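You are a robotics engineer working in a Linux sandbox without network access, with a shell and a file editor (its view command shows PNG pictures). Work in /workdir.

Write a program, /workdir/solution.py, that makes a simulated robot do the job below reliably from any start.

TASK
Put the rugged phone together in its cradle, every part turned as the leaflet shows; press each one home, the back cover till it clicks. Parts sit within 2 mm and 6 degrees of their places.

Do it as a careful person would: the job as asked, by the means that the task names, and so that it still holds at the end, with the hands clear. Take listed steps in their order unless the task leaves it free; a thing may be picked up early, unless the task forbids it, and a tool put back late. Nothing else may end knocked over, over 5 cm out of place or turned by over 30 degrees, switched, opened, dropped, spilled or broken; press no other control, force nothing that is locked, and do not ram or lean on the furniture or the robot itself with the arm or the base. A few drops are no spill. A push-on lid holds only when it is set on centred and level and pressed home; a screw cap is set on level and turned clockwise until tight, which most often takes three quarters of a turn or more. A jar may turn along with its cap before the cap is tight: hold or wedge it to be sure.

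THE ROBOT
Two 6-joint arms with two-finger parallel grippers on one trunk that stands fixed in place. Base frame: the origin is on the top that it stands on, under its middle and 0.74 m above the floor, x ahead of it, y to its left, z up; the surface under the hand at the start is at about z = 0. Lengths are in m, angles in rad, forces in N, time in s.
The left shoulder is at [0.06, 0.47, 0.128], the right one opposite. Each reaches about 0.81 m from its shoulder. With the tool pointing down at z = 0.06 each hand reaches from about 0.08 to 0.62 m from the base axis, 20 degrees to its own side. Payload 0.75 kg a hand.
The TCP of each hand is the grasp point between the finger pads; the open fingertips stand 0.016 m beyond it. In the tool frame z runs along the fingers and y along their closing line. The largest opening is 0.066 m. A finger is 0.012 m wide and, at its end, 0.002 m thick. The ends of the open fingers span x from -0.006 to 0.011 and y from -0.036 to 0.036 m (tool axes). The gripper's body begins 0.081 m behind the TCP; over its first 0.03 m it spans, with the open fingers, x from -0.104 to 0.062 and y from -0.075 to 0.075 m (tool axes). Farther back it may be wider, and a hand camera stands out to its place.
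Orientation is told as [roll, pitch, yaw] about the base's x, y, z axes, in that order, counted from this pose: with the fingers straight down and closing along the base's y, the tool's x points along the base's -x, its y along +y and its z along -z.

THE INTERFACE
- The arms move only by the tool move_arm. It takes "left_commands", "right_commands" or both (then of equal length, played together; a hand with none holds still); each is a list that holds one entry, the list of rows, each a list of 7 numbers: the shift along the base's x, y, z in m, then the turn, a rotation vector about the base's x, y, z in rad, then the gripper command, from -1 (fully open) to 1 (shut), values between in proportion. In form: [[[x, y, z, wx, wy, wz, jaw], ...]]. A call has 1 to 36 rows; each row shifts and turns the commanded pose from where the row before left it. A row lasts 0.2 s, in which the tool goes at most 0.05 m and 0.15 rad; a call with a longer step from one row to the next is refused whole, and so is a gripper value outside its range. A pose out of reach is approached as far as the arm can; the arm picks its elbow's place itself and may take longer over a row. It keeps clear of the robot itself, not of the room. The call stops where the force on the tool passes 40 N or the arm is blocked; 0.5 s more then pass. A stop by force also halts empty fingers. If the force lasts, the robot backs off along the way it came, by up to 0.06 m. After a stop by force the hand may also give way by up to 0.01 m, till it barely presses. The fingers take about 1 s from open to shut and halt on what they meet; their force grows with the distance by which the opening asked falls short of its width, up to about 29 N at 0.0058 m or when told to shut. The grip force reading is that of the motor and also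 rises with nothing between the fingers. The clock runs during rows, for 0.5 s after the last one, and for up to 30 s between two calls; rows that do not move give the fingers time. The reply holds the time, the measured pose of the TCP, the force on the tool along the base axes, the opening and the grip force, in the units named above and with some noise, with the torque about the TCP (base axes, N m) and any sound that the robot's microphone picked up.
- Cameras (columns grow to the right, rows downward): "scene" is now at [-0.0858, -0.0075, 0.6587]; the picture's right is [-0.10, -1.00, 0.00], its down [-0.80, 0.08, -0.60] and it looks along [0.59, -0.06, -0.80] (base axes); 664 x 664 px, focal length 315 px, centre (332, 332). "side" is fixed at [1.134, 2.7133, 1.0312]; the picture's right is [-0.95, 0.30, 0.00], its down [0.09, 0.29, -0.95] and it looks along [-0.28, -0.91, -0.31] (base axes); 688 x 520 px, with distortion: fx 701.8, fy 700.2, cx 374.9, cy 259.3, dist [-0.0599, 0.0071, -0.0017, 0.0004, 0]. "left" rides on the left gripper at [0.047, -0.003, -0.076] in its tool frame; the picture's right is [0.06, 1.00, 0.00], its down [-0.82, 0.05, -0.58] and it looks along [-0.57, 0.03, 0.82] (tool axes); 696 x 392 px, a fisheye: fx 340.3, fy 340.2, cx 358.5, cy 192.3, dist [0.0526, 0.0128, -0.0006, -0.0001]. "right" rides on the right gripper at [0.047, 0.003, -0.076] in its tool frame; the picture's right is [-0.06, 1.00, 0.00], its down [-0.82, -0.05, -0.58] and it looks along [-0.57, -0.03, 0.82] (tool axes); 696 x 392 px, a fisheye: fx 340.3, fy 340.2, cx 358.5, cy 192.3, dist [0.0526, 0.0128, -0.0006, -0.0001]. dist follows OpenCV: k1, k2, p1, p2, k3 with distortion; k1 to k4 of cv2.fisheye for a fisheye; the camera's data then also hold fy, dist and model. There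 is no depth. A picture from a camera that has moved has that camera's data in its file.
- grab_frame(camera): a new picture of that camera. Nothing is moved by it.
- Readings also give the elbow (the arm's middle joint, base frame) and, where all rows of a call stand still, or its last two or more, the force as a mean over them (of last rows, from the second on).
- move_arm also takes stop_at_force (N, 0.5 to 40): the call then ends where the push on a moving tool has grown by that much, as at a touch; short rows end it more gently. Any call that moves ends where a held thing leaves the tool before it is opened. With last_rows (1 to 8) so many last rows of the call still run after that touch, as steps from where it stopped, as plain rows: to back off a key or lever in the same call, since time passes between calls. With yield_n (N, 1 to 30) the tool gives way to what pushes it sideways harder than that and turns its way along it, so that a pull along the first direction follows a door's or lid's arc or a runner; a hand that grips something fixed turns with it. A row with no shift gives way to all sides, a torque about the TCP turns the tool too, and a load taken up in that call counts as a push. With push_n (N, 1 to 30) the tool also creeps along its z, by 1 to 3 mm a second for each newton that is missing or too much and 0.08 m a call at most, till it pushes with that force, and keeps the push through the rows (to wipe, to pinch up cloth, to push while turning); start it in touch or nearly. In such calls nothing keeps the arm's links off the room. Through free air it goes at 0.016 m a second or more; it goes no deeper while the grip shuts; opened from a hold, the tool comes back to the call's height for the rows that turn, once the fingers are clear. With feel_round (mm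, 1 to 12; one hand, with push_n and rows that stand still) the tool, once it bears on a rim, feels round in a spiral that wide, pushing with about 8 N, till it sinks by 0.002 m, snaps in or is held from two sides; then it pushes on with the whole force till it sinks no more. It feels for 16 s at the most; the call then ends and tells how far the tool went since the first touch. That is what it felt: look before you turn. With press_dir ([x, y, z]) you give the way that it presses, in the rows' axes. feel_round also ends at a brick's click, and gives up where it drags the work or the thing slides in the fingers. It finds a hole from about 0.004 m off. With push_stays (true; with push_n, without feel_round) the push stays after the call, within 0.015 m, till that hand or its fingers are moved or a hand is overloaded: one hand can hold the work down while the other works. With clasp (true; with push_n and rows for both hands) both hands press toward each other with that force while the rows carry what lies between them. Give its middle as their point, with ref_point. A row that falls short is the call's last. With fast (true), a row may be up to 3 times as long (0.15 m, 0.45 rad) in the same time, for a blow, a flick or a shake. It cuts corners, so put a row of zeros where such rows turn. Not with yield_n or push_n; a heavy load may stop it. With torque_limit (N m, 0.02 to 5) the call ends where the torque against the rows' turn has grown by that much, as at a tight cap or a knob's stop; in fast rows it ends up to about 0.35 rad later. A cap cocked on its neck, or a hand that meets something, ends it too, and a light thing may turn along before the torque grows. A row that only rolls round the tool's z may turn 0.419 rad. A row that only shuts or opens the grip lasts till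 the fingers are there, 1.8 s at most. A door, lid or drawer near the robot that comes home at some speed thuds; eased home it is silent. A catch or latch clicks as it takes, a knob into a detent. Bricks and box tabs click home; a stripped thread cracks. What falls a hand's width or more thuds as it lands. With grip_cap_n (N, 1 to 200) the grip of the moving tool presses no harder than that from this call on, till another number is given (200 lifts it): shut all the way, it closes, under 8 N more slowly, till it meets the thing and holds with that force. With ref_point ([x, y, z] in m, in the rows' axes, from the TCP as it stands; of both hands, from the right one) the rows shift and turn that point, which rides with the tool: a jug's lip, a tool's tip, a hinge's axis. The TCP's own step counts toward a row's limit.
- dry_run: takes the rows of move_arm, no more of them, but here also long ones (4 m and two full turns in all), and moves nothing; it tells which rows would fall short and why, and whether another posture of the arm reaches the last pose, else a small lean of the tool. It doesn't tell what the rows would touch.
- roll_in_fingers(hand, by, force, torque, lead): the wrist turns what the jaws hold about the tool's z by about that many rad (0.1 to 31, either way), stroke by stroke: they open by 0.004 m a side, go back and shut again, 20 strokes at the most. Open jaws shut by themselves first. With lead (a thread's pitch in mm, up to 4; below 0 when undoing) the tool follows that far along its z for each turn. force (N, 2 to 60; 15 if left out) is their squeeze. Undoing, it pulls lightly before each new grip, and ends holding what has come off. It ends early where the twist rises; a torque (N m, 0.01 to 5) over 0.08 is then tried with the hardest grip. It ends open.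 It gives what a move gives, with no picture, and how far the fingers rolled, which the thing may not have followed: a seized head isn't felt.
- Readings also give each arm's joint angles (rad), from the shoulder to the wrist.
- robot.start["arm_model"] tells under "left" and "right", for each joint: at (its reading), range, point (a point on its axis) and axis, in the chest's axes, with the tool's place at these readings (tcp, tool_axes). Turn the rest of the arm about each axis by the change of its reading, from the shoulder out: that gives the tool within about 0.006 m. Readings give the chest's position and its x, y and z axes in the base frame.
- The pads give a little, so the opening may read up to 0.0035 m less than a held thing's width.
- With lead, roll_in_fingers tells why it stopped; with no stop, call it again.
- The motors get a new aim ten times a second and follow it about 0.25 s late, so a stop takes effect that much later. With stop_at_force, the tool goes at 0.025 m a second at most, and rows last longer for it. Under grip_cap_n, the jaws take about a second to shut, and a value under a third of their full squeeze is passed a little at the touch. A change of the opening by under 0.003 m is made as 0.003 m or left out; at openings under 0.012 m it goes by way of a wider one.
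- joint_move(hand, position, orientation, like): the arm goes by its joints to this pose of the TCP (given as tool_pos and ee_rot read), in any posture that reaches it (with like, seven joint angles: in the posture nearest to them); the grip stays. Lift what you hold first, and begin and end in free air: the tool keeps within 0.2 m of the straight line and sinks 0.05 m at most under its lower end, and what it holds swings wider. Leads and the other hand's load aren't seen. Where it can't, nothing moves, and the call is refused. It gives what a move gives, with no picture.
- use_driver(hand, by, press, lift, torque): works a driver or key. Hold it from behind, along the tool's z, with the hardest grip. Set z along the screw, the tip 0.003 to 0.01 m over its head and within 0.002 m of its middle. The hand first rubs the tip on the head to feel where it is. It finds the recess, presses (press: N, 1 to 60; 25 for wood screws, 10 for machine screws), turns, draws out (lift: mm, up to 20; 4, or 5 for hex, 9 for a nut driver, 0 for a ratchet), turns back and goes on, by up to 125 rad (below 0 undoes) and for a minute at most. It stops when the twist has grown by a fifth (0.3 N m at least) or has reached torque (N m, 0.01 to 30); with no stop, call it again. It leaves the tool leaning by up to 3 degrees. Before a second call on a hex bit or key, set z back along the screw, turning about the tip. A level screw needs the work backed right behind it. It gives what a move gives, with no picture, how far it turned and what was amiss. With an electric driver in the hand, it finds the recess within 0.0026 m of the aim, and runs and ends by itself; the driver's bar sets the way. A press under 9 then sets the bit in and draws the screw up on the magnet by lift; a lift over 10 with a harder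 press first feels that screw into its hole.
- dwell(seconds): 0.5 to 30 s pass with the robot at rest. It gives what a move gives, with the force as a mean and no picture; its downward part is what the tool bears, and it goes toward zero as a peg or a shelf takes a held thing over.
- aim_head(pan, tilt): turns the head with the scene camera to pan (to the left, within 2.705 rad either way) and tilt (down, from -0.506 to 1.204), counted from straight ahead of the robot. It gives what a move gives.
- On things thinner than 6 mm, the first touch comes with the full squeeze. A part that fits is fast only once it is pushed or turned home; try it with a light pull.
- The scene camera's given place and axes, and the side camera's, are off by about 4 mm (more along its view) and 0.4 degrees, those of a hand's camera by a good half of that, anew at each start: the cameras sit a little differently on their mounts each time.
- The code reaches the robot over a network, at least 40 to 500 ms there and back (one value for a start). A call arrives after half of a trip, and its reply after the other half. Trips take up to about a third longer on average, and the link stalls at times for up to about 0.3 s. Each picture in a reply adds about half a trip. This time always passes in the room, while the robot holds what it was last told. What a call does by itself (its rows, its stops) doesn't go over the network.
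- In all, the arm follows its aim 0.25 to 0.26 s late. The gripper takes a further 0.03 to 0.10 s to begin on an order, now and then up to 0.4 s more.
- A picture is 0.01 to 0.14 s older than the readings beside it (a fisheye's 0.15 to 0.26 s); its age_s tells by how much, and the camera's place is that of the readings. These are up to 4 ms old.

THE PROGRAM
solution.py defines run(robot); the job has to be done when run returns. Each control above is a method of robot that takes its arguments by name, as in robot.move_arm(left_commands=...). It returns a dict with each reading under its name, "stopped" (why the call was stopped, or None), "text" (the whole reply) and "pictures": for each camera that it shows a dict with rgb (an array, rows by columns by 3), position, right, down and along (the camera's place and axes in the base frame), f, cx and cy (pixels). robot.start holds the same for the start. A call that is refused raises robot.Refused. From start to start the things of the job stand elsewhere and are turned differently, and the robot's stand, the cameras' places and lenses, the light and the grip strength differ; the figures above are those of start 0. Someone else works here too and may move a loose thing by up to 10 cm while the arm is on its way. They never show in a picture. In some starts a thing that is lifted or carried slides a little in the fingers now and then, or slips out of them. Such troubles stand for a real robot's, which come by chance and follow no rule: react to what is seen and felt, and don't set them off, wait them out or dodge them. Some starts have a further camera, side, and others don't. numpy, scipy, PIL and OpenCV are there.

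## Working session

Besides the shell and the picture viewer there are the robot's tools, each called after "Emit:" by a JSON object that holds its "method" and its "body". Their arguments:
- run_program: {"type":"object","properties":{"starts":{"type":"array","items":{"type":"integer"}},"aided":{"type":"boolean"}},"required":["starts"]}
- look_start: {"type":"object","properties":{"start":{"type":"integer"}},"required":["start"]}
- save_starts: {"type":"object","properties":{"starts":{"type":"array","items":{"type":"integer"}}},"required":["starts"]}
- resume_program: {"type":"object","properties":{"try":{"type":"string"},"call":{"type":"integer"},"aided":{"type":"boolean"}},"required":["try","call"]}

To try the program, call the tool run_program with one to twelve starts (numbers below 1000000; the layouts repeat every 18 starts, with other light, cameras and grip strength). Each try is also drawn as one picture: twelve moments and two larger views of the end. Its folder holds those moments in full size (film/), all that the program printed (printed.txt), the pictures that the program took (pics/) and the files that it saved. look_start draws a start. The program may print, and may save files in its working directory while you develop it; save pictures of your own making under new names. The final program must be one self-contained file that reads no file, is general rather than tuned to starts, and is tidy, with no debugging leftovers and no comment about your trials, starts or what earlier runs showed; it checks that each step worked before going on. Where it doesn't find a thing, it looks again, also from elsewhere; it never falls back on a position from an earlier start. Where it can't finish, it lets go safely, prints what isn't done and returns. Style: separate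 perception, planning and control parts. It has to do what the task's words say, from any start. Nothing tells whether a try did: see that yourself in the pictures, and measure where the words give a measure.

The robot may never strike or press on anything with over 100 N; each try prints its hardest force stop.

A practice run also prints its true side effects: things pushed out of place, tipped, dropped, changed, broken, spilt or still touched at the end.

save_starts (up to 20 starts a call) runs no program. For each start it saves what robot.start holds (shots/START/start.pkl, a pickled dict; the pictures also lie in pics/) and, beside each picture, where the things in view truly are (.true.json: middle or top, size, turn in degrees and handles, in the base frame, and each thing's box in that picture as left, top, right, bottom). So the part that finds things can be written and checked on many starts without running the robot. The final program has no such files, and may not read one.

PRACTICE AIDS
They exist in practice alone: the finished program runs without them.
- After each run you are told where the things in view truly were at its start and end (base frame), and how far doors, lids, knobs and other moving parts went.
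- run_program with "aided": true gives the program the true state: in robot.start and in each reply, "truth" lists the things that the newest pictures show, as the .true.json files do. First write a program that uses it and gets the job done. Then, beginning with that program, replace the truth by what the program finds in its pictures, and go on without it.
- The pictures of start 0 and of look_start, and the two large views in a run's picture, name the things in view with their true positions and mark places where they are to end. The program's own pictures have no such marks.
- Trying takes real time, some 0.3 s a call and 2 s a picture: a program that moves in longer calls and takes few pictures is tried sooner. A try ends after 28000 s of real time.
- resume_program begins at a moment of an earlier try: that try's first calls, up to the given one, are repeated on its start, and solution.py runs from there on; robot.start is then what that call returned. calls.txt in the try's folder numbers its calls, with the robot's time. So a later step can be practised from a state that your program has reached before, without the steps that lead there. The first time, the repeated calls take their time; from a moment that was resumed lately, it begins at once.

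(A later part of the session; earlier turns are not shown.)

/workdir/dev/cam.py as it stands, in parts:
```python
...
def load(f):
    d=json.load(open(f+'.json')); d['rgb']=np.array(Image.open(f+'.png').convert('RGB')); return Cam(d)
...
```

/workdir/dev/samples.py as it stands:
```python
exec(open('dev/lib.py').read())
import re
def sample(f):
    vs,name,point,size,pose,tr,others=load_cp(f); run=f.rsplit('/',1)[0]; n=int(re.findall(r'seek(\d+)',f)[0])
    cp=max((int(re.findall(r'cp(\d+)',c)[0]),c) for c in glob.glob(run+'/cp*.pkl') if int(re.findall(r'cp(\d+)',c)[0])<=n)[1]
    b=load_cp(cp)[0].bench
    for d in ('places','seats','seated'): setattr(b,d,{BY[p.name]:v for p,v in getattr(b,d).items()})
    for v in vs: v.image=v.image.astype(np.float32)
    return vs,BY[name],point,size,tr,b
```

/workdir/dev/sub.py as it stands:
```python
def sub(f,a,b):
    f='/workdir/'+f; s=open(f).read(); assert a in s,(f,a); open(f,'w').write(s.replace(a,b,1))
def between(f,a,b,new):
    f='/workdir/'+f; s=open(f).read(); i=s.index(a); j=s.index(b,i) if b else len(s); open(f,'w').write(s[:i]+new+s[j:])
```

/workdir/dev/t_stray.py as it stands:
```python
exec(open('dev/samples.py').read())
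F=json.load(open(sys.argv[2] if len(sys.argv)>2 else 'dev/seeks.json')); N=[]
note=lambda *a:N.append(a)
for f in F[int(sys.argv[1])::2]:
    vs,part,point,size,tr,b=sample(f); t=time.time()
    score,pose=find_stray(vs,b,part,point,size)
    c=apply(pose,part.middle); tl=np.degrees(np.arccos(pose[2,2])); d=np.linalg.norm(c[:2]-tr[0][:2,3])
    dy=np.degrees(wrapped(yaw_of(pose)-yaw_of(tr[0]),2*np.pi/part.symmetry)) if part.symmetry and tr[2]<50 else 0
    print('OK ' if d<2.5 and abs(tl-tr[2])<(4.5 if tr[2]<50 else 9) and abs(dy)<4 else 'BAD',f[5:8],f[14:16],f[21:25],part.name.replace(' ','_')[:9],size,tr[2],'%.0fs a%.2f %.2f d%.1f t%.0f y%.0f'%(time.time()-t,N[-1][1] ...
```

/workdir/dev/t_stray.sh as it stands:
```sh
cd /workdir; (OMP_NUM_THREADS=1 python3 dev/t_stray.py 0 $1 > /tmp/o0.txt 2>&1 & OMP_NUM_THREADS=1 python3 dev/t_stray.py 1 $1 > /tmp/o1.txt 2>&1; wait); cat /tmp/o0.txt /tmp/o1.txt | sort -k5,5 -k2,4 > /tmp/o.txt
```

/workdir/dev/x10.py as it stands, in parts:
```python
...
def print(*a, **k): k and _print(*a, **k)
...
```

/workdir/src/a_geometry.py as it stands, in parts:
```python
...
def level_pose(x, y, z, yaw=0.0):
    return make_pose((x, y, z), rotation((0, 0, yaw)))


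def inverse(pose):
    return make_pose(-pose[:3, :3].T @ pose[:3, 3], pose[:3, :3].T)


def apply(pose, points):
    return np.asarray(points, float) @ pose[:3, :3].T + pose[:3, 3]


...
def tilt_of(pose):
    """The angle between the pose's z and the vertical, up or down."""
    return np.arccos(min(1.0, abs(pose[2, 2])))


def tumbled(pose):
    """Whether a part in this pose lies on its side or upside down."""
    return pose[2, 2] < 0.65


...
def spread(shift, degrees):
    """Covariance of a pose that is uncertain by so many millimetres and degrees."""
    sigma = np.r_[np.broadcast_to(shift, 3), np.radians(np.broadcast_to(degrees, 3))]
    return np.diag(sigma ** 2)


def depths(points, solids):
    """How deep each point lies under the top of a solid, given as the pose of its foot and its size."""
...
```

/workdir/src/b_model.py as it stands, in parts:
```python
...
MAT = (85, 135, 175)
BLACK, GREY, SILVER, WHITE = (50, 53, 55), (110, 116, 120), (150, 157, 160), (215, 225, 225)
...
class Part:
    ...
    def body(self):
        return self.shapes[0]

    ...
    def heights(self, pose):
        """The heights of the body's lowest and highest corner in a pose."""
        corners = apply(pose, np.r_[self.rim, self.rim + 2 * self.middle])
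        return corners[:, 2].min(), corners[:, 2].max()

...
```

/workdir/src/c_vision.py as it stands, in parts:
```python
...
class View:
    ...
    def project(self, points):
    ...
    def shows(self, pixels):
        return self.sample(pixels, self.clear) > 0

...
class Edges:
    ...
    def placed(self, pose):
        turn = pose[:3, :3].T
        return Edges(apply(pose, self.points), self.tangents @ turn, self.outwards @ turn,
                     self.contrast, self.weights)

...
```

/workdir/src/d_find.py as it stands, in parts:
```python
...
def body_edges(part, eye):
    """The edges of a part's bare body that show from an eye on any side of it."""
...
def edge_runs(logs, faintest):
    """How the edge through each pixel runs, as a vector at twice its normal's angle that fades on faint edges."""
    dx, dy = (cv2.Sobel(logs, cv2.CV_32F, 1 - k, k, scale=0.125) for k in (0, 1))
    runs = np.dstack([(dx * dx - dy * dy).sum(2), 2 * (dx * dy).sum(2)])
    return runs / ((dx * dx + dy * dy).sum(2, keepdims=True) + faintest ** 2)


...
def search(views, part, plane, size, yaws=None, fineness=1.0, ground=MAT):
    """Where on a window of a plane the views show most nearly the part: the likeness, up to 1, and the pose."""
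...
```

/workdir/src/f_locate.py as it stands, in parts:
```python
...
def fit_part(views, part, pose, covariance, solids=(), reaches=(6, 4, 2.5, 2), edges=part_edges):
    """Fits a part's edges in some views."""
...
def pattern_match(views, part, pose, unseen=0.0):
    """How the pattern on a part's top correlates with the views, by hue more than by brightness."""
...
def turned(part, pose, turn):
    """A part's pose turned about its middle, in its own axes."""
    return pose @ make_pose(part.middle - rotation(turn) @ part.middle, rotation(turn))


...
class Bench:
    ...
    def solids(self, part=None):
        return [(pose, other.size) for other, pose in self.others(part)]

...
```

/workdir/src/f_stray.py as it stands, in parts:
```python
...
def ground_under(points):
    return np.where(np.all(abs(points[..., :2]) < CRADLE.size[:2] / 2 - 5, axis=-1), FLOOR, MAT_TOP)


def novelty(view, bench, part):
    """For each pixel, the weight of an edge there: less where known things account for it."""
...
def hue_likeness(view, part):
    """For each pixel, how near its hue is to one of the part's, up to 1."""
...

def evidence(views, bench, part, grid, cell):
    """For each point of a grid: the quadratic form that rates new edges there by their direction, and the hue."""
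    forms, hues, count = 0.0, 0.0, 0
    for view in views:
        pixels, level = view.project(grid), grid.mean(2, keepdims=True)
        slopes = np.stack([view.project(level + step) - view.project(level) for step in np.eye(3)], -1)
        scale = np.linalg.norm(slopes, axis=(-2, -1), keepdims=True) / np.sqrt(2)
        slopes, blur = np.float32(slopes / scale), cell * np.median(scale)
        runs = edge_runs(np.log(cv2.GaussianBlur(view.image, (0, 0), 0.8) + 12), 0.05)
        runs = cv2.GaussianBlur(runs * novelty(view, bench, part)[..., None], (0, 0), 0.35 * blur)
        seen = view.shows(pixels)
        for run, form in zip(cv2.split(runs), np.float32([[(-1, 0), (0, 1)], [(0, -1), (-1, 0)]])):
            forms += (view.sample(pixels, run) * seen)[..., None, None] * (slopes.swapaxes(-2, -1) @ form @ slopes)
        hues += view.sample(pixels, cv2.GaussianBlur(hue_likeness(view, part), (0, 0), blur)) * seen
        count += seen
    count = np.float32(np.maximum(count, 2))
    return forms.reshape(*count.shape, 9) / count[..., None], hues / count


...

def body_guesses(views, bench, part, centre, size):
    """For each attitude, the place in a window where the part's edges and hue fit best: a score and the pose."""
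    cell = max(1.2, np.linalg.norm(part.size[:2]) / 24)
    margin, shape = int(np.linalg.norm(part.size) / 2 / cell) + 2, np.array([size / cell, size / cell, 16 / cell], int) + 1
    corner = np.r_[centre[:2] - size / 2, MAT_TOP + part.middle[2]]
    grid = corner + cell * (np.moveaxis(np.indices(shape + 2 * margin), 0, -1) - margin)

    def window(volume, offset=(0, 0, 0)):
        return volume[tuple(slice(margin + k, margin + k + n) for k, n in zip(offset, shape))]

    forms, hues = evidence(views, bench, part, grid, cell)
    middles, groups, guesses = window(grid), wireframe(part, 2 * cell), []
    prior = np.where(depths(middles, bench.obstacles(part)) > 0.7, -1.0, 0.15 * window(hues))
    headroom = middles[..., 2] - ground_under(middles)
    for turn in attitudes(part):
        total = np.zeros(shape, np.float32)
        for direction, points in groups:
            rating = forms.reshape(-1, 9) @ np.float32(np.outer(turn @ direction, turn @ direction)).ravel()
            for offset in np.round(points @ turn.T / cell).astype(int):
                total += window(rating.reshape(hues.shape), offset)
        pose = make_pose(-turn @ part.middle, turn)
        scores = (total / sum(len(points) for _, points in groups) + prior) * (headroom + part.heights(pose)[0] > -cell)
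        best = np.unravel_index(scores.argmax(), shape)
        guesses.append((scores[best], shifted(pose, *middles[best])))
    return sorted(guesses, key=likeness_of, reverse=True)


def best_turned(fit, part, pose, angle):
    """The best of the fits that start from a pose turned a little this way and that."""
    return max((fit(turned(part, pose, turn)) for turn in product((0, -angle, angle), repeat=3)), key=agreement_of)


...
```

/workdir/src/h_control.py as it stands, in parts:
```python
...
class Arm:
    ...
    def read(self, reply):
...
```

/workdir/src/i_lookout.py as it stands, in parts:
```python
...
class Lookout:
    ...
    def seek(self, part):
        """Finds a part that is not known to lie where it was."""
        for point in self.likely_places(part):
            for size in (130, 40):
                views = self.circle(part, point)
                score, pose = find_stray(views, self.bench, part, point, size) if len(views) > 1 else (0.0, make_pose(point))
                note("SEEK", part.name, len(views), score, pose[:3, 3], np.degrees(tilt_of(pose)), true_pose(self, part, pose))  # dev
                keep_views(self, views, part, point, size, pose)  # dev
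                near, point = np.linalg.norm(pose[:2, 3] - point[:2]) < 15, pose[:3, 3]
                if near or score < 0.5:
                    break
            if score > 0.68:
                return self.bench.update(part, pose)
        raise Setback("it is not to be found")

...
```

```bash
cd /workdir && sleep 20; while pgrep -f t_stray.py >/dev/null; do sleep 5; done; sleep 1; grep -c OK /tmp/o.txt; awk '$1=="BAD" || $7>30 || $10<0.8' /tmp/o.txt; echo; awk '$7<50{k=$5; gsub(/[\[\]]/,""); m=$14; for(i=15;i<=17;i++) if($i>m) m=$i; if(!(k in lo)||m<lo[k]) lo[k]=m} END{for(k in lo) printf "%s %s; ", k, lo[k]}' /tmp/o.txt
```

```text
113
OK  026 23 1824 battery 40 11 11s a0.78 0.78 d0.5 t11 y-0 [ 0.59  0.3   0.3  -0.03]
BAD 026 24 1451 coin_moto 130 180 6s a0.75 0.75 d0.5 t166 y0 [-0.09  0.3   0.3  -0.09]
OK  026 23 1163 earphone_ 130 180 9s a0.85 0.85 d0.1 t174 y0 [-0.12  0.3   0.3  -0.12]
OK  026 23 1240 earphone_ 40 180 3s a0.97 0.97 d0.3 t179 y0 [-0.16  0.3   0.3  -0.16]
OK  026 24 1229 earphone_ 40 41 4s a0.89 0.98 d0.7 t41 y-1 [0.78 0.3  0.3  0.78]
BAD 026 24 1222 earphone_ 130 41 10s a0.62 0.70 d0.3 t28 y3 [0.63 0.3  0.3  0.63]
OK  026 23 0829 earpiece 130 90 9s a0.89 0.89 d0.6 t90 y0 [0.52 0.3  0.3  0.52]
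OK  026 24 0979 earpiece 130 180 9s a0.91 0.91 d0.9 t176 y0 [-0.17  0.3   0.3  -0.17]
OK  026 24 0986 earpiece 40 180 3s a0.98 0.98 d0.7 t178 y0 [-0.19  0.3   0.3  -0.19]
OK  026 22 1504 loudspeak 130 46 12s a0.90 0.95 d0.4 t45 y1 [0.82 0.3  0.3  0.82]
OK  026 22 1511 loudspeak 40 46 5s a0.90 0.92 d0.5 t46 y0 [0.82 0.3  0.3  0.82]
OK  022 14 0720 main_came 130 90 8s a0.90 0.90 d1.2 t89 y0 [0.18 0.3  0.3  0.18]
OK  026 22 0658 main_came 130 54 8s a0.76 0.76 d0.4 t55 y0 [0.61 0.3  0.3  0.61]
OK  026 22 0696 main_came 40 54 3s a0.81 0.81 d0.4 t54 y0 [0.65 0.3  0.3  0.65]
BAD 026 23 0620 main_came 130 90 7s a0.69 0.69 d38.2 t167 y0 [0.17 0.3  0.3  0.17]
OK  026 24 0532 shield_ca 130 32 12s a0.88 0.93 d0.4 t32 y0 [0.74 0.3  0.3  0.74]
OK  022 14 0228 storage_m 130 42 10s a0.91 0.92 d0.5 t42 y0 [0.9  0.3  0.3  0.91]
OK  022 14 0235 storage_m 40 42 4s a0.93 0.94 d0.3 t42 y-0 [0.91 0.3  0.3  0.91]
OK  026 22 0587 wide_came 130 180 6s a0.93 0.93 d0.5 t178 y0 [0.24 0.3  0.3  0.24]
OK  026 24 0795 wide_came 130 180 6s a0.94 0.94 d0.1 t177 y0 [-0.15  0.3   0.3  -0.15]
OK  026 25 0657 wide_came 130 180 8s a0.92 0.92 d0.1 t178 y0 [-0.04  0.3   0.3  -0.04]

battery 0.49; front_cam 0.83; loudspeak 0.82; earpiece 0.9; charging_ 0.67; shield_ca 0.74; main_came 0.86; earphone_ 0.63; card_read 0.57; wide_came 0.89; storage_m 0.85; main_boar 0.51; coin_moto 0.9; back_cove 0.89; 
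```

```bash
cd /workdir && cat > dev/t_feat.py <<'E'
exec(open('dev/samples.py').read())
F=json.load(open('dev/seeks.json'))+json.load(open('dev/seeks_neg.json')); out=[]
for f in F[int(sys.argv[1])::2]:
    vs,part,point,size,tr,b=sample(f)
    if part.size.max()>50 and size<100: continue
    G=body_guesses(vs,b,part,point,size)[:30]
    G+=[search(vs, part, level_pose(*point[:2], foot), (size, size), fineness=0.7, ground=ground) for foot in (10, 14, 18, 23) for ground in (MAT, GREY)]
    NV=[novelty(v,b,part) for v in vs]; HU=[hue_likeness(v,part) for v in vs]
    ED=[np.linalg.norm(edge_runs(np.log(cv2.GaussianBlur(v.image,(0,0),0.8)+12),0.05),axis=2) for v in vs]
    inner=np.array(list(product((-.3,0,.3),repeat=3)))*(*part.size[:2],part.body.top)+part.middle
    for k,(s,p) in enumerate(G):
        reaches = (12, 8, 5, 3, 2) if part.size.max() > 40 else (5, 3, 2)
        fit=fit_part(vs, part, p, spread(max(1.5, part.size[0] / 20), 6), (), reaches, body_edges)
        middle = apply(fit.pose, part.middle)
        if depths(middle, b.solids(part)) > 0.7 or part.heights(fit.pose)[0] < ground_under(middle) - 3.0: continue
        a=[];h=[];c=[];n=[]
        for v,nv,hu,ed in zip(vs,NV,HU,ED):
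            px=v.project(body_edges(part,apply(inverse(fit.pose),v.position)).placed(fit.pose).points); ok=v.shows(px); a+=list(v.sample(px,nv)[ok])
            px=v.project(apply(fit.pose,inner)); ok=v.shows(px); h+=list(v.sample(px,hu)[ok]); c+=list(v.sample(px,ed)[ok])
        pm=max(pattern_match(vs,part,turned(part,fit.pose,t)) for t in (np.zeros(3),*np.pi*np.eye(3)))
        d=np.linalg.norm(middle[:2]-tr[0][:2,3]); dt=abs(np.degrees(tilt_of(fit.pose))-min(tr[2],180-tr[2]))
        out.append((f,part.name,tr[2],k,d,dt,s,fit.agreement,np.mean(a),np.mean(h),np.mean(c),pm,fit.seen,part.heights(fit.pose)[0]-ground_under(middle)))
pickle.dump(out,open('/tmp/feat%s.pkl'%sys.argv[1],'wb'))
E
(OMP_NUM_THREADS=1 python3 dev/t_feat.py 0 > /tmp/o0.txt 2>&1 & OMP_NUM_THREADS=1 python3 dev/t_feat.py 1 > /tmp/o1.txt 2>&1; wait); cat /tmp/o0.txt /tmp/o1.txt | tail -5
cat > /tmp/an.py <<'E'
import pickle,numpy as np,collections
np.set_printoptions(suppress=True,linewidth=200,precision=2)
R=pickle.load(open('/tmp/feat0.pkl','rb'))+pickle.load(open('/tmp/feat1.pkl','rb'))
by=collections.defaultdict(list)
for r in R: by[r[0]].append(r)
def run(rate,show=8):
    T=[];Fa=[];lost=0
    for f,rs in by.items():
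        t=[r for r in rs if r[4]<2.5]; fa=[r for r in rs if r[4]>8]
        if t: T.append(max(t,key=rate))
        if fa: Fa.append(max(fa,key=rate))
        if t and fa and rate(Fa[-1])>rate(T[-1]): lost+=1
    T.sort(key=rate); Fa.sort(key=rate,reverse=True); print('lost',lost)
    for r in T[:show]+Fa[:show]: print('%.2f'%rate(r),r[0][14:25],r[1][:9],r[2],r[3],np.array(r[4:]))
E
python3 - <<'E'
exec(open('/tmp/an.py').read())
print('d dt s agree fresh hue clutter pm seen low')
run(lambda r:r[7]+.3*r[8]+.3*r[9])
E
```

```text
d dt s agree fresh hue clutter pm seen low
lost 1
1.13 25/seek1173 charging  6 34 [  0.49   0.26   0.7    0.66   0.6    0.97   0.65   0.75 340.    -0.82]
1.14 24/seek1222 earphone  41 9 [  1.69  31.36   0.46   0.57   0.88   0.99   0.76   0.   170.    -1.46]
1.16 14/seek0228 storage m 42 1 [  1.32  21.67   0.47   0.62   0.8    0.99   0.76   0.44 180.     2.71]
1.21 24/seek1229 earphone  41 29 [  0.9   18.45   0.42   0.65   0.87   0.99   0.76   0.77 180.     0.88]
1.24 25/seek1472 loudspeak 0 32 [  0.32   1.43   0.83   0.76   0.59   1.     0.73   0.89 290.    -0.16]
1.25 23/seek0620 main came 90 2 [  0.53   1.13   0.37   0.71   0.85   0.96   0.33   0.3  238.5   -0.45]
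1.26 23/seek0087 main boar 10 21 [  1.05   4.12   0.41   0.72   0.86   0.93   0.66   0.69 562.    -1.85]
1.28 14/seek0352 card read 0 32 [  0.63   2.65   0.77   0.88   0.35   1.     0.72   0.61 206.     3.62]
1.30 13/seek0172 storage m 0 37 [86.55 12.05  0.54  0.79  0.79  0.95  0.7   0.23 63.   10.15]
1.23 23/seek0829 earpiece 90 13 [ 68.7   23.96   0.31   0.79   0.93   0.53   0.25   0.   114.5    5.9 ]
1.22 24/seek1145 front cam 0 35 [87.54  1.02  0.47  0.67  1.    0.83  0.5   0.33 85.5   6.42]
1.21 14/seek0513 shield ca 0 35 [96.27 14.29  0.24  0.79  0.43  0.99  0.21  0.   96.    5.38]
1.21 23/seek1940 back cove 4 10 [  8.06   1.9    0.37   0.62   0.96   1.     0.25   0.69 494.     0.51]
1.19 23/seek1170 earphone  180 7 [ 63.74  89.83   0.23   0.78   0.47   0.9    0.15   0.   152.     6.  ]
1.18 25/seek1173 charging  6 18 [ 33.81  53.7    0.35   0.74   0.48   0.99   0.79   0.11 396.    -1.3 ]
1.18 25/seek1686 back cove 2 28 [ 24.34   0.22   0.25   0.66   0.72   0.99   0.17   0.3  443.     5.7 ]
```

```bash
cd /workdir && python3 - <<'E'
exec(open('/tmp/an.py').read())
mx={f:np.percentile([r[12] for r in rs],80) for f,rs in by.items()}
cov=lambda r:min(1,r[12]/mx[r[0]])
print('d dt s agree fresh hue clutter pm seen low')
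run(lambda r:r[7]+.3*(r[8]+r[9])*cov(r)+.3*max(r[11],.3),7)
E
```

```text
d dt s agree fresh hue clutter pm seen low
lost 0
1.24 24/seek1222 earphone  41 32 [  0.18  38.45   0.74   0.46   0.92   0.99   0.78   0.71 180.     3.16]
1.31 25/seek1173 charging  6 32 [  0.58   1.49   0.67   0.63   0.6    0.97   0.64   0.74 374.    -1.37]
1.34 23/seek0620 main came 90 2 [  0.53   1.13   0.37   0.71   0.85   0.96   0.33   0.3  238.5   -0.45]
1.35 14/seek0228 storage m 42 3 [  0.88  19.41   0.47   0.61   0.82   0.98   0.73   0.74 180.     0.38]
1.43 14/seek0098 main boar 21 22 [  0.45   1.07   0.43   0.71   0.97   0.96   0.8    0.63 539.5   -0.33]
1.44 24/seek1229 earphone  41 29 [  0.9   18.45   0.42   0.65   0.87   0.99   0.76   0.77 180.     0.88]
1.44 23/seek0829 earpiece 90 1 [  0.58   0.66   0.34   0.88   0.61   0.99   0.38   0.51 151.    -0.09]
1.42 23/seek1940 back cove 4 10 [  8.06   1.9    0.37   0.62   0.96   1.     0.25   0.69 494.     0.51]
1.27 25/seek1173 charging  6 18 [ 33.81  53.7    0.35   0.74   0.48   0.99   0.79   0.11 396.    -1.3 ]
1.27 25/seek1686 back cove 2 28 [ 24.34   0.22   0.25   0.66   0.72   0.99   0.17   0.3  443.     5.7 ]
1.24 24/seek1145 front cam 0 35 [87.54  1.02  0.47  0.67  1.    0.83  0.5   0.33 85.5   6.42]
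1.23 23/seek1170 earphone  180 7 [ 63.74  89.83   0.23   0.78   0.47   0.9    0.15   0.   152.     6.  ]
1.23 24/seek1613 loudspeak 4 22 [ 35.59   7.88   0.35   0.68   0.67   0.92   0.19   0.29 315.5   -1.28]
1.23 23/seek0237 storage m 12 21 [ 12.98   2.86   0.36   0.71   0.57   0.95   0.56   0.18 176.    -1.7 ]
```

```bash
cd /workdir && python3 - <<'E'
exec(open('/workdir/dev/sub.py').read())
sub('src/f_stray.py','''def evidence(views, bench, part, grid, cell):''','''def evidence(clues, grid, cell):''')
sub('src/f_stray.py','''    for view in views:
        pixels, level''','''    for view, novel, like in clues:
        pixels, level''')
sub('src/f_stray.py','runs * novelty(view, bench, part)[..., None]','runs * novel[..., None]')
sub('src/f_stray.py','cv2.GaussianBlur(hue_likeness(view, part), (0, 0), blur)','cv2.GaussianBlur(like, (0, 0), blur)')
sub('src/f_stray.py','def body_guesses(views, bench,','def body_guesses(clues, bench,')
sub('src/f_stray.py','evidence(views, bench, part, grid, cell)','evidence(clues, grid, cell)')
between('src/f_stray.py','def best_turned(',None,'''def ways_round(views, part, pose):
    """Of the poses in which the body fills the same space, the one that suits the pattern on its top, and how well."""
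    poses = [turned(part, pose, turn) for turn in (np.zeros(3), *np.pi * np.eye(3))]
    return max(((pattern_match(views, part, pose, unseen=0.3), pose) for pose in poses), key=likeness_of)


def credit(clues, bench, part, fit):
    """How well a fit is borne out: by its edges, their being new, the hue between them and the pattern on top."""
    middle = apply(fit.pose, part.middle)
    if depths(middle, bench.solids(part)) > 0.7 or part.heights(fit.pose)[0] < ground_under(middle) - 3.0:
        return 0.0
    inner = apply(fit.pose, part.middle + np.array(list(product((-0.3, 0, 0.3), repeat=3))) * part.size)
    marks = []
    for view, novel, like in clues:
        edges = body_edges(part, apply(inverse(fit.pose), view.position)).placed(fit.pose)
        samples = [view.sample(pixels, image)[view.shows(pixels)].sum() / len(pixels)
                   for pixels, image in ((view.project(edges.points), novel), (view.project(inner), like))]
        marks.append(sum(samples))
    return fit.agreement + 0.3 * (np.mean(marks) + ways_round([view for view, *_ in clues], part, fit.pose)[0])


def best_turned(fit, part, pose, angle):
    """The best of the fits that start from a pose turned a little this way and that."""
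    return max((fit(turned(part, pose, turn)) for turn in product((0, -angle, angle), repeat=3)), key=agreement_of)


def find_stray(views, bench, part, centre, size):
    """Finds a part in a window that the views show from several sides: the credit of that, and its pose."""
    def fit_body(pose):
        reaches = (12, 8, 5, 3, 2) if part.size.max() > 40 else (5, 3, 2)
        return fit_part(views, part, pose, spread(max(1.5, part.size[0] / 20), 6), (), reaches, body_edges)

    def fit_top(pose):
        return fit_part(views, part, pose, spread(2.0, (8, 8, 4 if part.symmetry else 0.01)))

    clues = [(view, novelty(view, bench, part), hue_likeness(view, part)) for view in views]
    guesses = body_guesses(clues, bench, part, centre, size)[:30]
    guesses += [search(views, part, level_pose(*centre[:2], foot), (size, size), fineness=0.7, ground=ground)
                for foot in (10, 14, 18, 23) for ground in (MAT, GREY)]
    fit = max((fit_body(pose) for _, pose in guesses), key=partial(credit, clues, bench, part))
    for _ in range(2):
        fit = best_turned(fit_body, part, fit.pose, 0.3)
    match, pose = ways_round(views, part, fit.pose)
    note("stray", fit.agreement, match)  # dev
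    fit = replace(fit, pose=pose) if tumbled(pose) else best_turned(fit_top, part, pose, 0.12)
    return credit(clues, bench, part, fit), fit.pose


''')
sub('src/i_lookout.py','if near or score < 0.5:','if near or score < 1.0:')
sub('src/i_lookout.py','if score > 0.68:','if score > 1.28:')
E
sh dev/t_stray.sh dev/seeks_neg.json; sort -k10,10r /tmp/o.txt | head -6; (sh dev/t_stray.sh >/dev/null 2>&1 &)
```

```text
BAD 026 23 1170 earphone_ 40 180 3s a0.79 1.30 d63.8 t90 y0 0.3
BAD 026 24 0601 shield_ca 40 32 4s a0.54 1.23 d329.2 t102 y-89 0.3
BAD 026 23 1225 earphone_ 40 180 3s a0.75 1.21 d34.1 t171 y0 0.3
BAD 026 24 0594 shield_ca 130 32 11s a0.52 1.21 d315.1 t108 y89 0.3
BAD 026 24 1476 coin_moto 130 180 5s a0.51 1.16 d94.1 t152 y0 0.3
BAD 026 23 0836 earpiece 40 90 3s a0.80 1.15 d18.8 t173 y0 0.3
```

```bash
cd /workdir && sleep 20; while pgrep -f t_stray.py >/dev/null; do sleep 5; done; sleep 1; grep -c OK /tmp/o.txt; awk '$1=="BAD" || $10<1.45' /tmp/o.txt
```

```text
115
BAD 026 24 1222 earphone_ 130 41 9s a0.62 1.47 d0.4 t27 y3 0.6243048
OK  026 23 0620 main_came 130 90 7s a0.75 1.38 d0.5 t90 y0 0.3
```

```bash
cd /workdir && ls && wc -l src/*.py && cat build.sh
```

```text
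build.sh
dev
keep
pics
runs
shots
solution.py
src
start0
  154 src/a_geometry.py
  137 src/b_model.py
  177 src/c_vision.py
  185 src/d_find.py
  111 src/e_hand.py
  178 src/f_locate.py
  146 src/f_stray.py
  154 src/g_plan.py
  244 src/h_control.py
  168 src/i_lookout.py
  265 src/j_job.py
   13 src/z_run.py
 1932 total
#!/bin/sh
cd /workdir; if [ -n "$1" ]; then cat src/[a-y]_*.py dev/hook.py "$@" > solution.py; else cat src/[a-z]_*.py | grep -v '# dev$' > solution.py; fi
python3 -m py_compile solution.py; rm -rf __pycache__
```

```bash
cd /workdir && cat src/a_geometry.py src/b_model.py
```

```text
"""Puts the rugged phone together in its cradle.

All lengths are in millimetres. The world frame is that of the cradle: x runs along the phone from
its camera end to its speaker end, y across it, away from the robot, and z up from the table.
"""
from collections import Counter
from copy import copy
from dataclasses import dataclass, replace
from functools import lru_cache, partial
from itertools import product

import cv2
import numpy as np
from scipy.ndimage import gaussian_filter1d, map_coordinates
from scipy.spatial.transform import Rotation

# ======================================================================================
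# Geometry
# ======================================================================================

UP = np.array([0.0, 0.0, 1.0])
SQUARE = np.array([(1, 1), (-1, 1), (-1, -1), (1, -1)])


def rotation(vector):
    return cv2.Rodrigues(np.asarray(vector, float))[0]


def rotation_vector(matrix):
    return Rotation.from_matrix(matrix).as_rotvec()


def make_pose(position=(0, 0, 0), axes=np.eye(3)):
    pose = np.eye(4)
    pose[:3, :3], pose[:3, 3] = axes, position
    return pose


def level_pose(x, y, z, yaw=0.0):
    return make_pose((x, y, z), rotation((0, 0, yaw)))


def inverse(pose):
    return make_pose(-pose[:3, :3].T @ pose[:3, 3], pose[:3, :3].T)


def apply(pose, points):
    return np.asarray(points, float) @ pose[:3, :3].T + pose[:3, 3]


def nudged(pose, step):
    """The pose shifted by step[:3] and turned about its own origin by step[3:], in outer axes."""
    return make_pose(pose[:3, 3] + step[:3], rotation(step[3:]) @ pose[:3, :3])


def shifted(pose, x=0.0, y=0.0, z=0.0):
    return make_pose(pose[:3, 3] + (x, y, z), pose[:3, :3])


def step_between(start, end):
    """The step with which nudged(start, step) is end."""
    return np.r_[end[:3, 3] - start[:3, 3], rotation_vector(end[:3, :3] @ start[:3, :3].T)]


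def yaw_of(pose):
    return np.arctan2(pose[1, 0], pose[0, 0])


def tilt_of(pose):
    """The angle between the pose's z and the vertical, up or down."""
    return np.arccos(min(1.0, abs(pose[2, 2])))


def tumbled(pose):
    """Whether a part in this pose lies on its side or upside down."""
    return pose[2, 2] < 0.65


def levelled(pose, z):
    return level_pose(*pose[:2, 3], z, yaw_of(pose))


def wrapped(angle, period=2 * np.pi):
    return (angle + period / 2) % period - period / 2


def unit(vectors):
    return vectors / (np.linalg.norm(vectors, axis=-1, keepdims=True) + 1e-12)


def orthonormal(columns):
    left, _, right = np.linalg.svd(np.array(columns, float).T)
    return left @ right


def twists(axes, points, origin):
    """As columns, the steps that a frame at the origin makes per radian about axes through points."""
    return np.c_[np.cross(axes, origin - points), axes].T


def spread(shift, degrees):
    """Covariance of a pose that is uncertain by so many millimetres and degrees."""
    sigma = np.r_[np.broadcast_to(shift, 3), np.radians(np.broadcast_to(degrees, 3))]
    return np.diag(sigma ** 2)


def depths(points, solids):
    """How deep each point lies under the top of a solid, given as the pose of its foot and its size."""
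    depth = np.zeros(points.shape[:-1])
    for pose, size in solids:
        local = apply(inverse(pose), points)
        inside = np.all(abs(local[..., :2]) < np.array(size[:2]) / 2, axis=-1)
        depth = np.maximum(depth, inside * (size[2] - local[..., 2]))
    return depth


class Linkage:
    """Six joints that carry a tool. forward(joints) gives the tool's pose, the axes and points on them."""

    def solve(self, pose, joints):
        """The joint angles near the given ones that bring the tool nearest to the pose."""
        weight = np.array([1, 1, 1, 300, 300, 300])
        for _ in range(40):
            tool, axes, points = self.forward(joints)
            miss = step_between(tool, pose) * weight
            if np.abs(miss).max() < 2e-3:
                break
            slopes = twists(axes, points, tool[:3, 3]) * weight[:, None]
            change = np.linalg.solve(slopes.T @ slopes + np.eye(6), slopes.T @ miss)
            joints = joints + change / max(1.0, np.abs(change).max() / 0.4)
        return joints


class Chain(Linkage):
    """An arm's nominal kinematics in the robot's base frame, by which it is read and commanded."""
    JOINTS = [0, 1, 3, 4, 5, 6]

    def __init__(self, model, chest):
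        self.rest = np.array(model["at"])[self.JOINTS]
        self.limits = np.array(model["range"])[self.JOINTS]
        self.points = 1000 * (np.array(model["point"])[self.JOINTS] + chest)
        self.axes = unit(np.array(model["axis"])[self.JOINTS])
        self.tool = make_pose(1000 * (np.array(model["tcp"]) + chest), orthonormal(model["tool_axes"]))

    def forward(self, joints):
        pose, axes, points = np.eye(4), [], []
        for axis, point, angle in zip(self.axes, self.points, joints - self.rest):
            axes.append(pose[:3, :3] @ axis)
            points.append(apply(pose, point))
            turn = rotation(axis * angle)
            pose = pose @ make_pose(point - turn @ point, turn)
        return pose @ self.tool, np.array(axes), np.array(points)


# ======================================================================================
# The phone, as the leaflet shows it
# ======================================================================================

MAT_TOP, RISER_TOP, FLOOR, BOARD_TOP, LEDGE, FENCE_TOP = 10.0, 17.0, 14.0, 17.7, 15.0, 16.5
MAT_CORNERS = ((-350, -105), (350, 195))
MAT = (85, 135, 175)
BLACK, GREY, SILVER, WHITE = (50, 53, 55), (110, 116, 120), (150, 157, 160), (215, 225, 225)
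GOLD, BRASS, GREEN, LENS, ORANGE = (165, 140, 65), (200, 178, 88), (48, 102, 76), (45, 53, 90), (215, 118, 55)
LESS_GREEN, BRIGHTER, DULLER = (0.8, -1.3, 0.7), (1, 0.3, 0.3), (-1, -0.3, -0.3)


@dataclass(frozen=True)
class Shape:
    """A rectangle or disc on a part, seen from above; raised ones have sides that show.

    contrast is the colour's change outwards at its edge, or zero where any change will do.
    """
    length: float
    width: float
    top: float
    colour: tuple
    x: float = 0.0
    y: float = 0.0
    contrast: tuple = (0, 0, 0)
    round: bool = False
    raised: bool = False


@dataclass(frozen=True)
class Part:
    """The first shape is the body. In the phone the fingers have room along grip_axis, down to grip_height.

    symmetry is the number of turns in which it looks the same, or zero for a round part.
    """
    name: str
    shapes: tuple
    seat: tuple
    symmetry: int
    grip_axis: int = 0
    grip_height: float = 4.7
    snaps: bool = False
    press_spot: tuple = (0, 0)

    @property
    def body(self):
        return self.shapes[0]

    @property
    def size(self):
        return np.array([self.body.length, self.body.width, max(shape.top for shape in self.shapes)])

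    @property
    def handle(self):
        """The first shape that reaches up between the fingers."""
        return next(shape for shape in self.shapes if shape.top > self.grip_height)

    @property
    def middle(self):
        return UP * self.body.top / 2

    @property
    def rim(self):
        """The corners of the body's foot, anticlockwise."""
        angles = np.arange(12) * np.pi / 6
        corners = np.c_[np.cos(angles), np.sin(angles)] if self.body.round else SQUARE
        return np.c_[corners * self.size[:2] / 2, np.zeros(len(corners))]

    def heights(self, pose):
        """The heights of the body's lowest and highest corner in a pose."""
        corners = apply(pose, np.r_[self.rim, self.rim + 2 * self.middle])
        return corners[:, 2].min(), corners[:, 2].max()

    def colours(self, x, y, ground):
        """The colours and heights of the part's top at some places."""
        colours, heights = np.full(x.shape + (3,), ground, np.float32), np.zeros(x.shape)
        for shape in self.shapes:
            u, v = abs(x - shape.x) / shape.length, abs(y - shape.y) / shape.width
            inside = (np.hypot(u, v) if shape.round else np.maximum(u, v)) < 0.5
            colours[inside], heights[inside] = shape.colour, shape.top
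        return colours, heights


patch, box = Shape, partial(Shape, raised=True)


def disc(diameter, *args, **options):
    return Shape(diameter, diameter, *args, round=True, **options)


def socket(length, width, y):
    """A silver fence on the main board."""
    return (patch(length + 2.9, width + 2.9, 5.1, SILVER, -1.5, y, DULLER),
            patch(length + 0.55, width + 0.45, 5.1, GREEN, -1.5, y, BRIGHTER))


def rings(diameter, top, x, y):
    return (disc(diameter, top, GOLD, i * x, j * y, DULLER) for i in (1, -1) for j in (1, -1))


MAIN_BOARD = Part("main board", (
    box(29, 56, 3.7, GREEN, contrast=LESS_GREEN), patch(3.4, 18.2, 4.0, GOLD, 12.7, 0, DULLER),
    *rings(3.3, 3.9, 11.6, 25.7), *socket(20, 17, 17), *socket(19, 13, -2), *socket(16, 12, -19)),
    (-45, 0, FLOOR), 1, 0, 1.6, press_spot=(-1.5, 6.5))
COVER = Part("back cover", (
    box(171.5, 81.5, 10, ORANGE), patch(21, 40, 11, BLACK, -71.6, 16.1), disc(34, 19, BLACK, raised=True)),
    (0, 0, 16.0), 1, 0, 12.5, True)
PARTS = (
    MAIN_BOARD,
    Part("storage module", (box(16, 12, 4.6, (48, 97, 186)), patch(9.6, 7.2, 4.8, BLACK)),
         (-46.5, -19, BOARD_TOP), 2, 0, 2.2, True),
    Part("card reader", (box(19, 13, 4.7, BRASS), *(patch(0.8, 9.8, 4.7, GOLD, x) for x in (-7.4, 0, 7.4)),
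                         *(patch(14.8, 0.8, 4.7, GOLD, 0, y) for y in (-4.6, 0, 4.6))),
         (-46.5, -2, BOARD_TOP), 2, 0, 2.2, True),
    Part("shield can", (box(20, 17, 5.0, WHITE), *(disc(1.4, 5.0, GREY, x, y) for x in (-6, 0, 6) for y in (-4, 4))),
         (-46.5, 17, BOARD_TOP), 2, 0, 2.2, True),
    Part("wide camera", (box(13.9, 13.9, 8, (130, 80, 52)), disc(10.4, 9.2, BLACK, raised=True), disc(6.4, 9.6, LENS)),
         (-72, 6, FLOOR), 4, snaps=True),
    Part("main camera", (box(17, 17, 8, SILVER), disc(13.5, 9.2, BLACK, raised=True), disc(8.3, 9.7, LENS)),
         (-72, 25, FLOOR), 4, snaps=True),
    Part("earpiece", (box(12, 15, 7.4, (185, 62, 62)), patch(7.8, 10.7, 7.7, (180, 135, 138))), (-72, -26, FLOOR), 2),
    Part("front camera", (box(11, 11, 7.7, WHITE), patch(6, 6, 7.9, GOLD)), (-72, -10, FLOOR), 4, snaps=True),
    Part("earphone socket", (box(14, 12, 7.4, (220, 200, 85)), *(patch(1.5, 12, 7.6, (190, 192, 170), x) for x in (-4, 0, 4))),
         (73.5, -24, FLOOR), 2),
    Part("charging board", (box(13.6, 42, 4.0, GREEN, contrast=LESS_GREEN), box(8.6, 8.6, 6.8, SILVER, 2.5, 0, DULLER),
                            *rings(2.1, 4.0, 5.6, 19.4)), (73.5, 10, FLOOR), 1, 1, 1.8, True),
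    Part("coin motor", (disc(13, 7.9, SILVER, raised=True), disc(8.6, 7.9, (120, 88, 172))), (54.5, -17, FLOOR), 0, 1),
    Part("loudspeaker", (box(17.9, 29.9, 8.2, BLACK), patch(11.6, 19.6, 8.6, GREY)), (54.5, 16, FLOOR), 2, 1),
    Part("battery", (box(67.4, 55.1, 8.3, BLACK), patch(10.4, 18, 8.6, GOLD, -29.1)), (8, 0, FLOOR), 1, 1, 3.5),
    COVER,
)
BARS = (box(86.8, 7.72, 17, WHITE, 0, 46.76), box(86.8, 7.72, 17, WHITE, 0, -46.76),
        box(7.73, 50.06, 17, WHITE, 91.78), box(7.73, 50.06, 17, WHITE, -91.78))
PADS = tuple(patch(6, 2.5, 14.1, GOLD, *part.seat[:2]) for part in PARTS[4:12]) + (patch(4, 18, 14.1, GOLD, -22),)
CRADLE = Part("cradle", (box(172.3, 82.2, LEDGE, GREY), *BARS), (0, 0, 0), 2)
```

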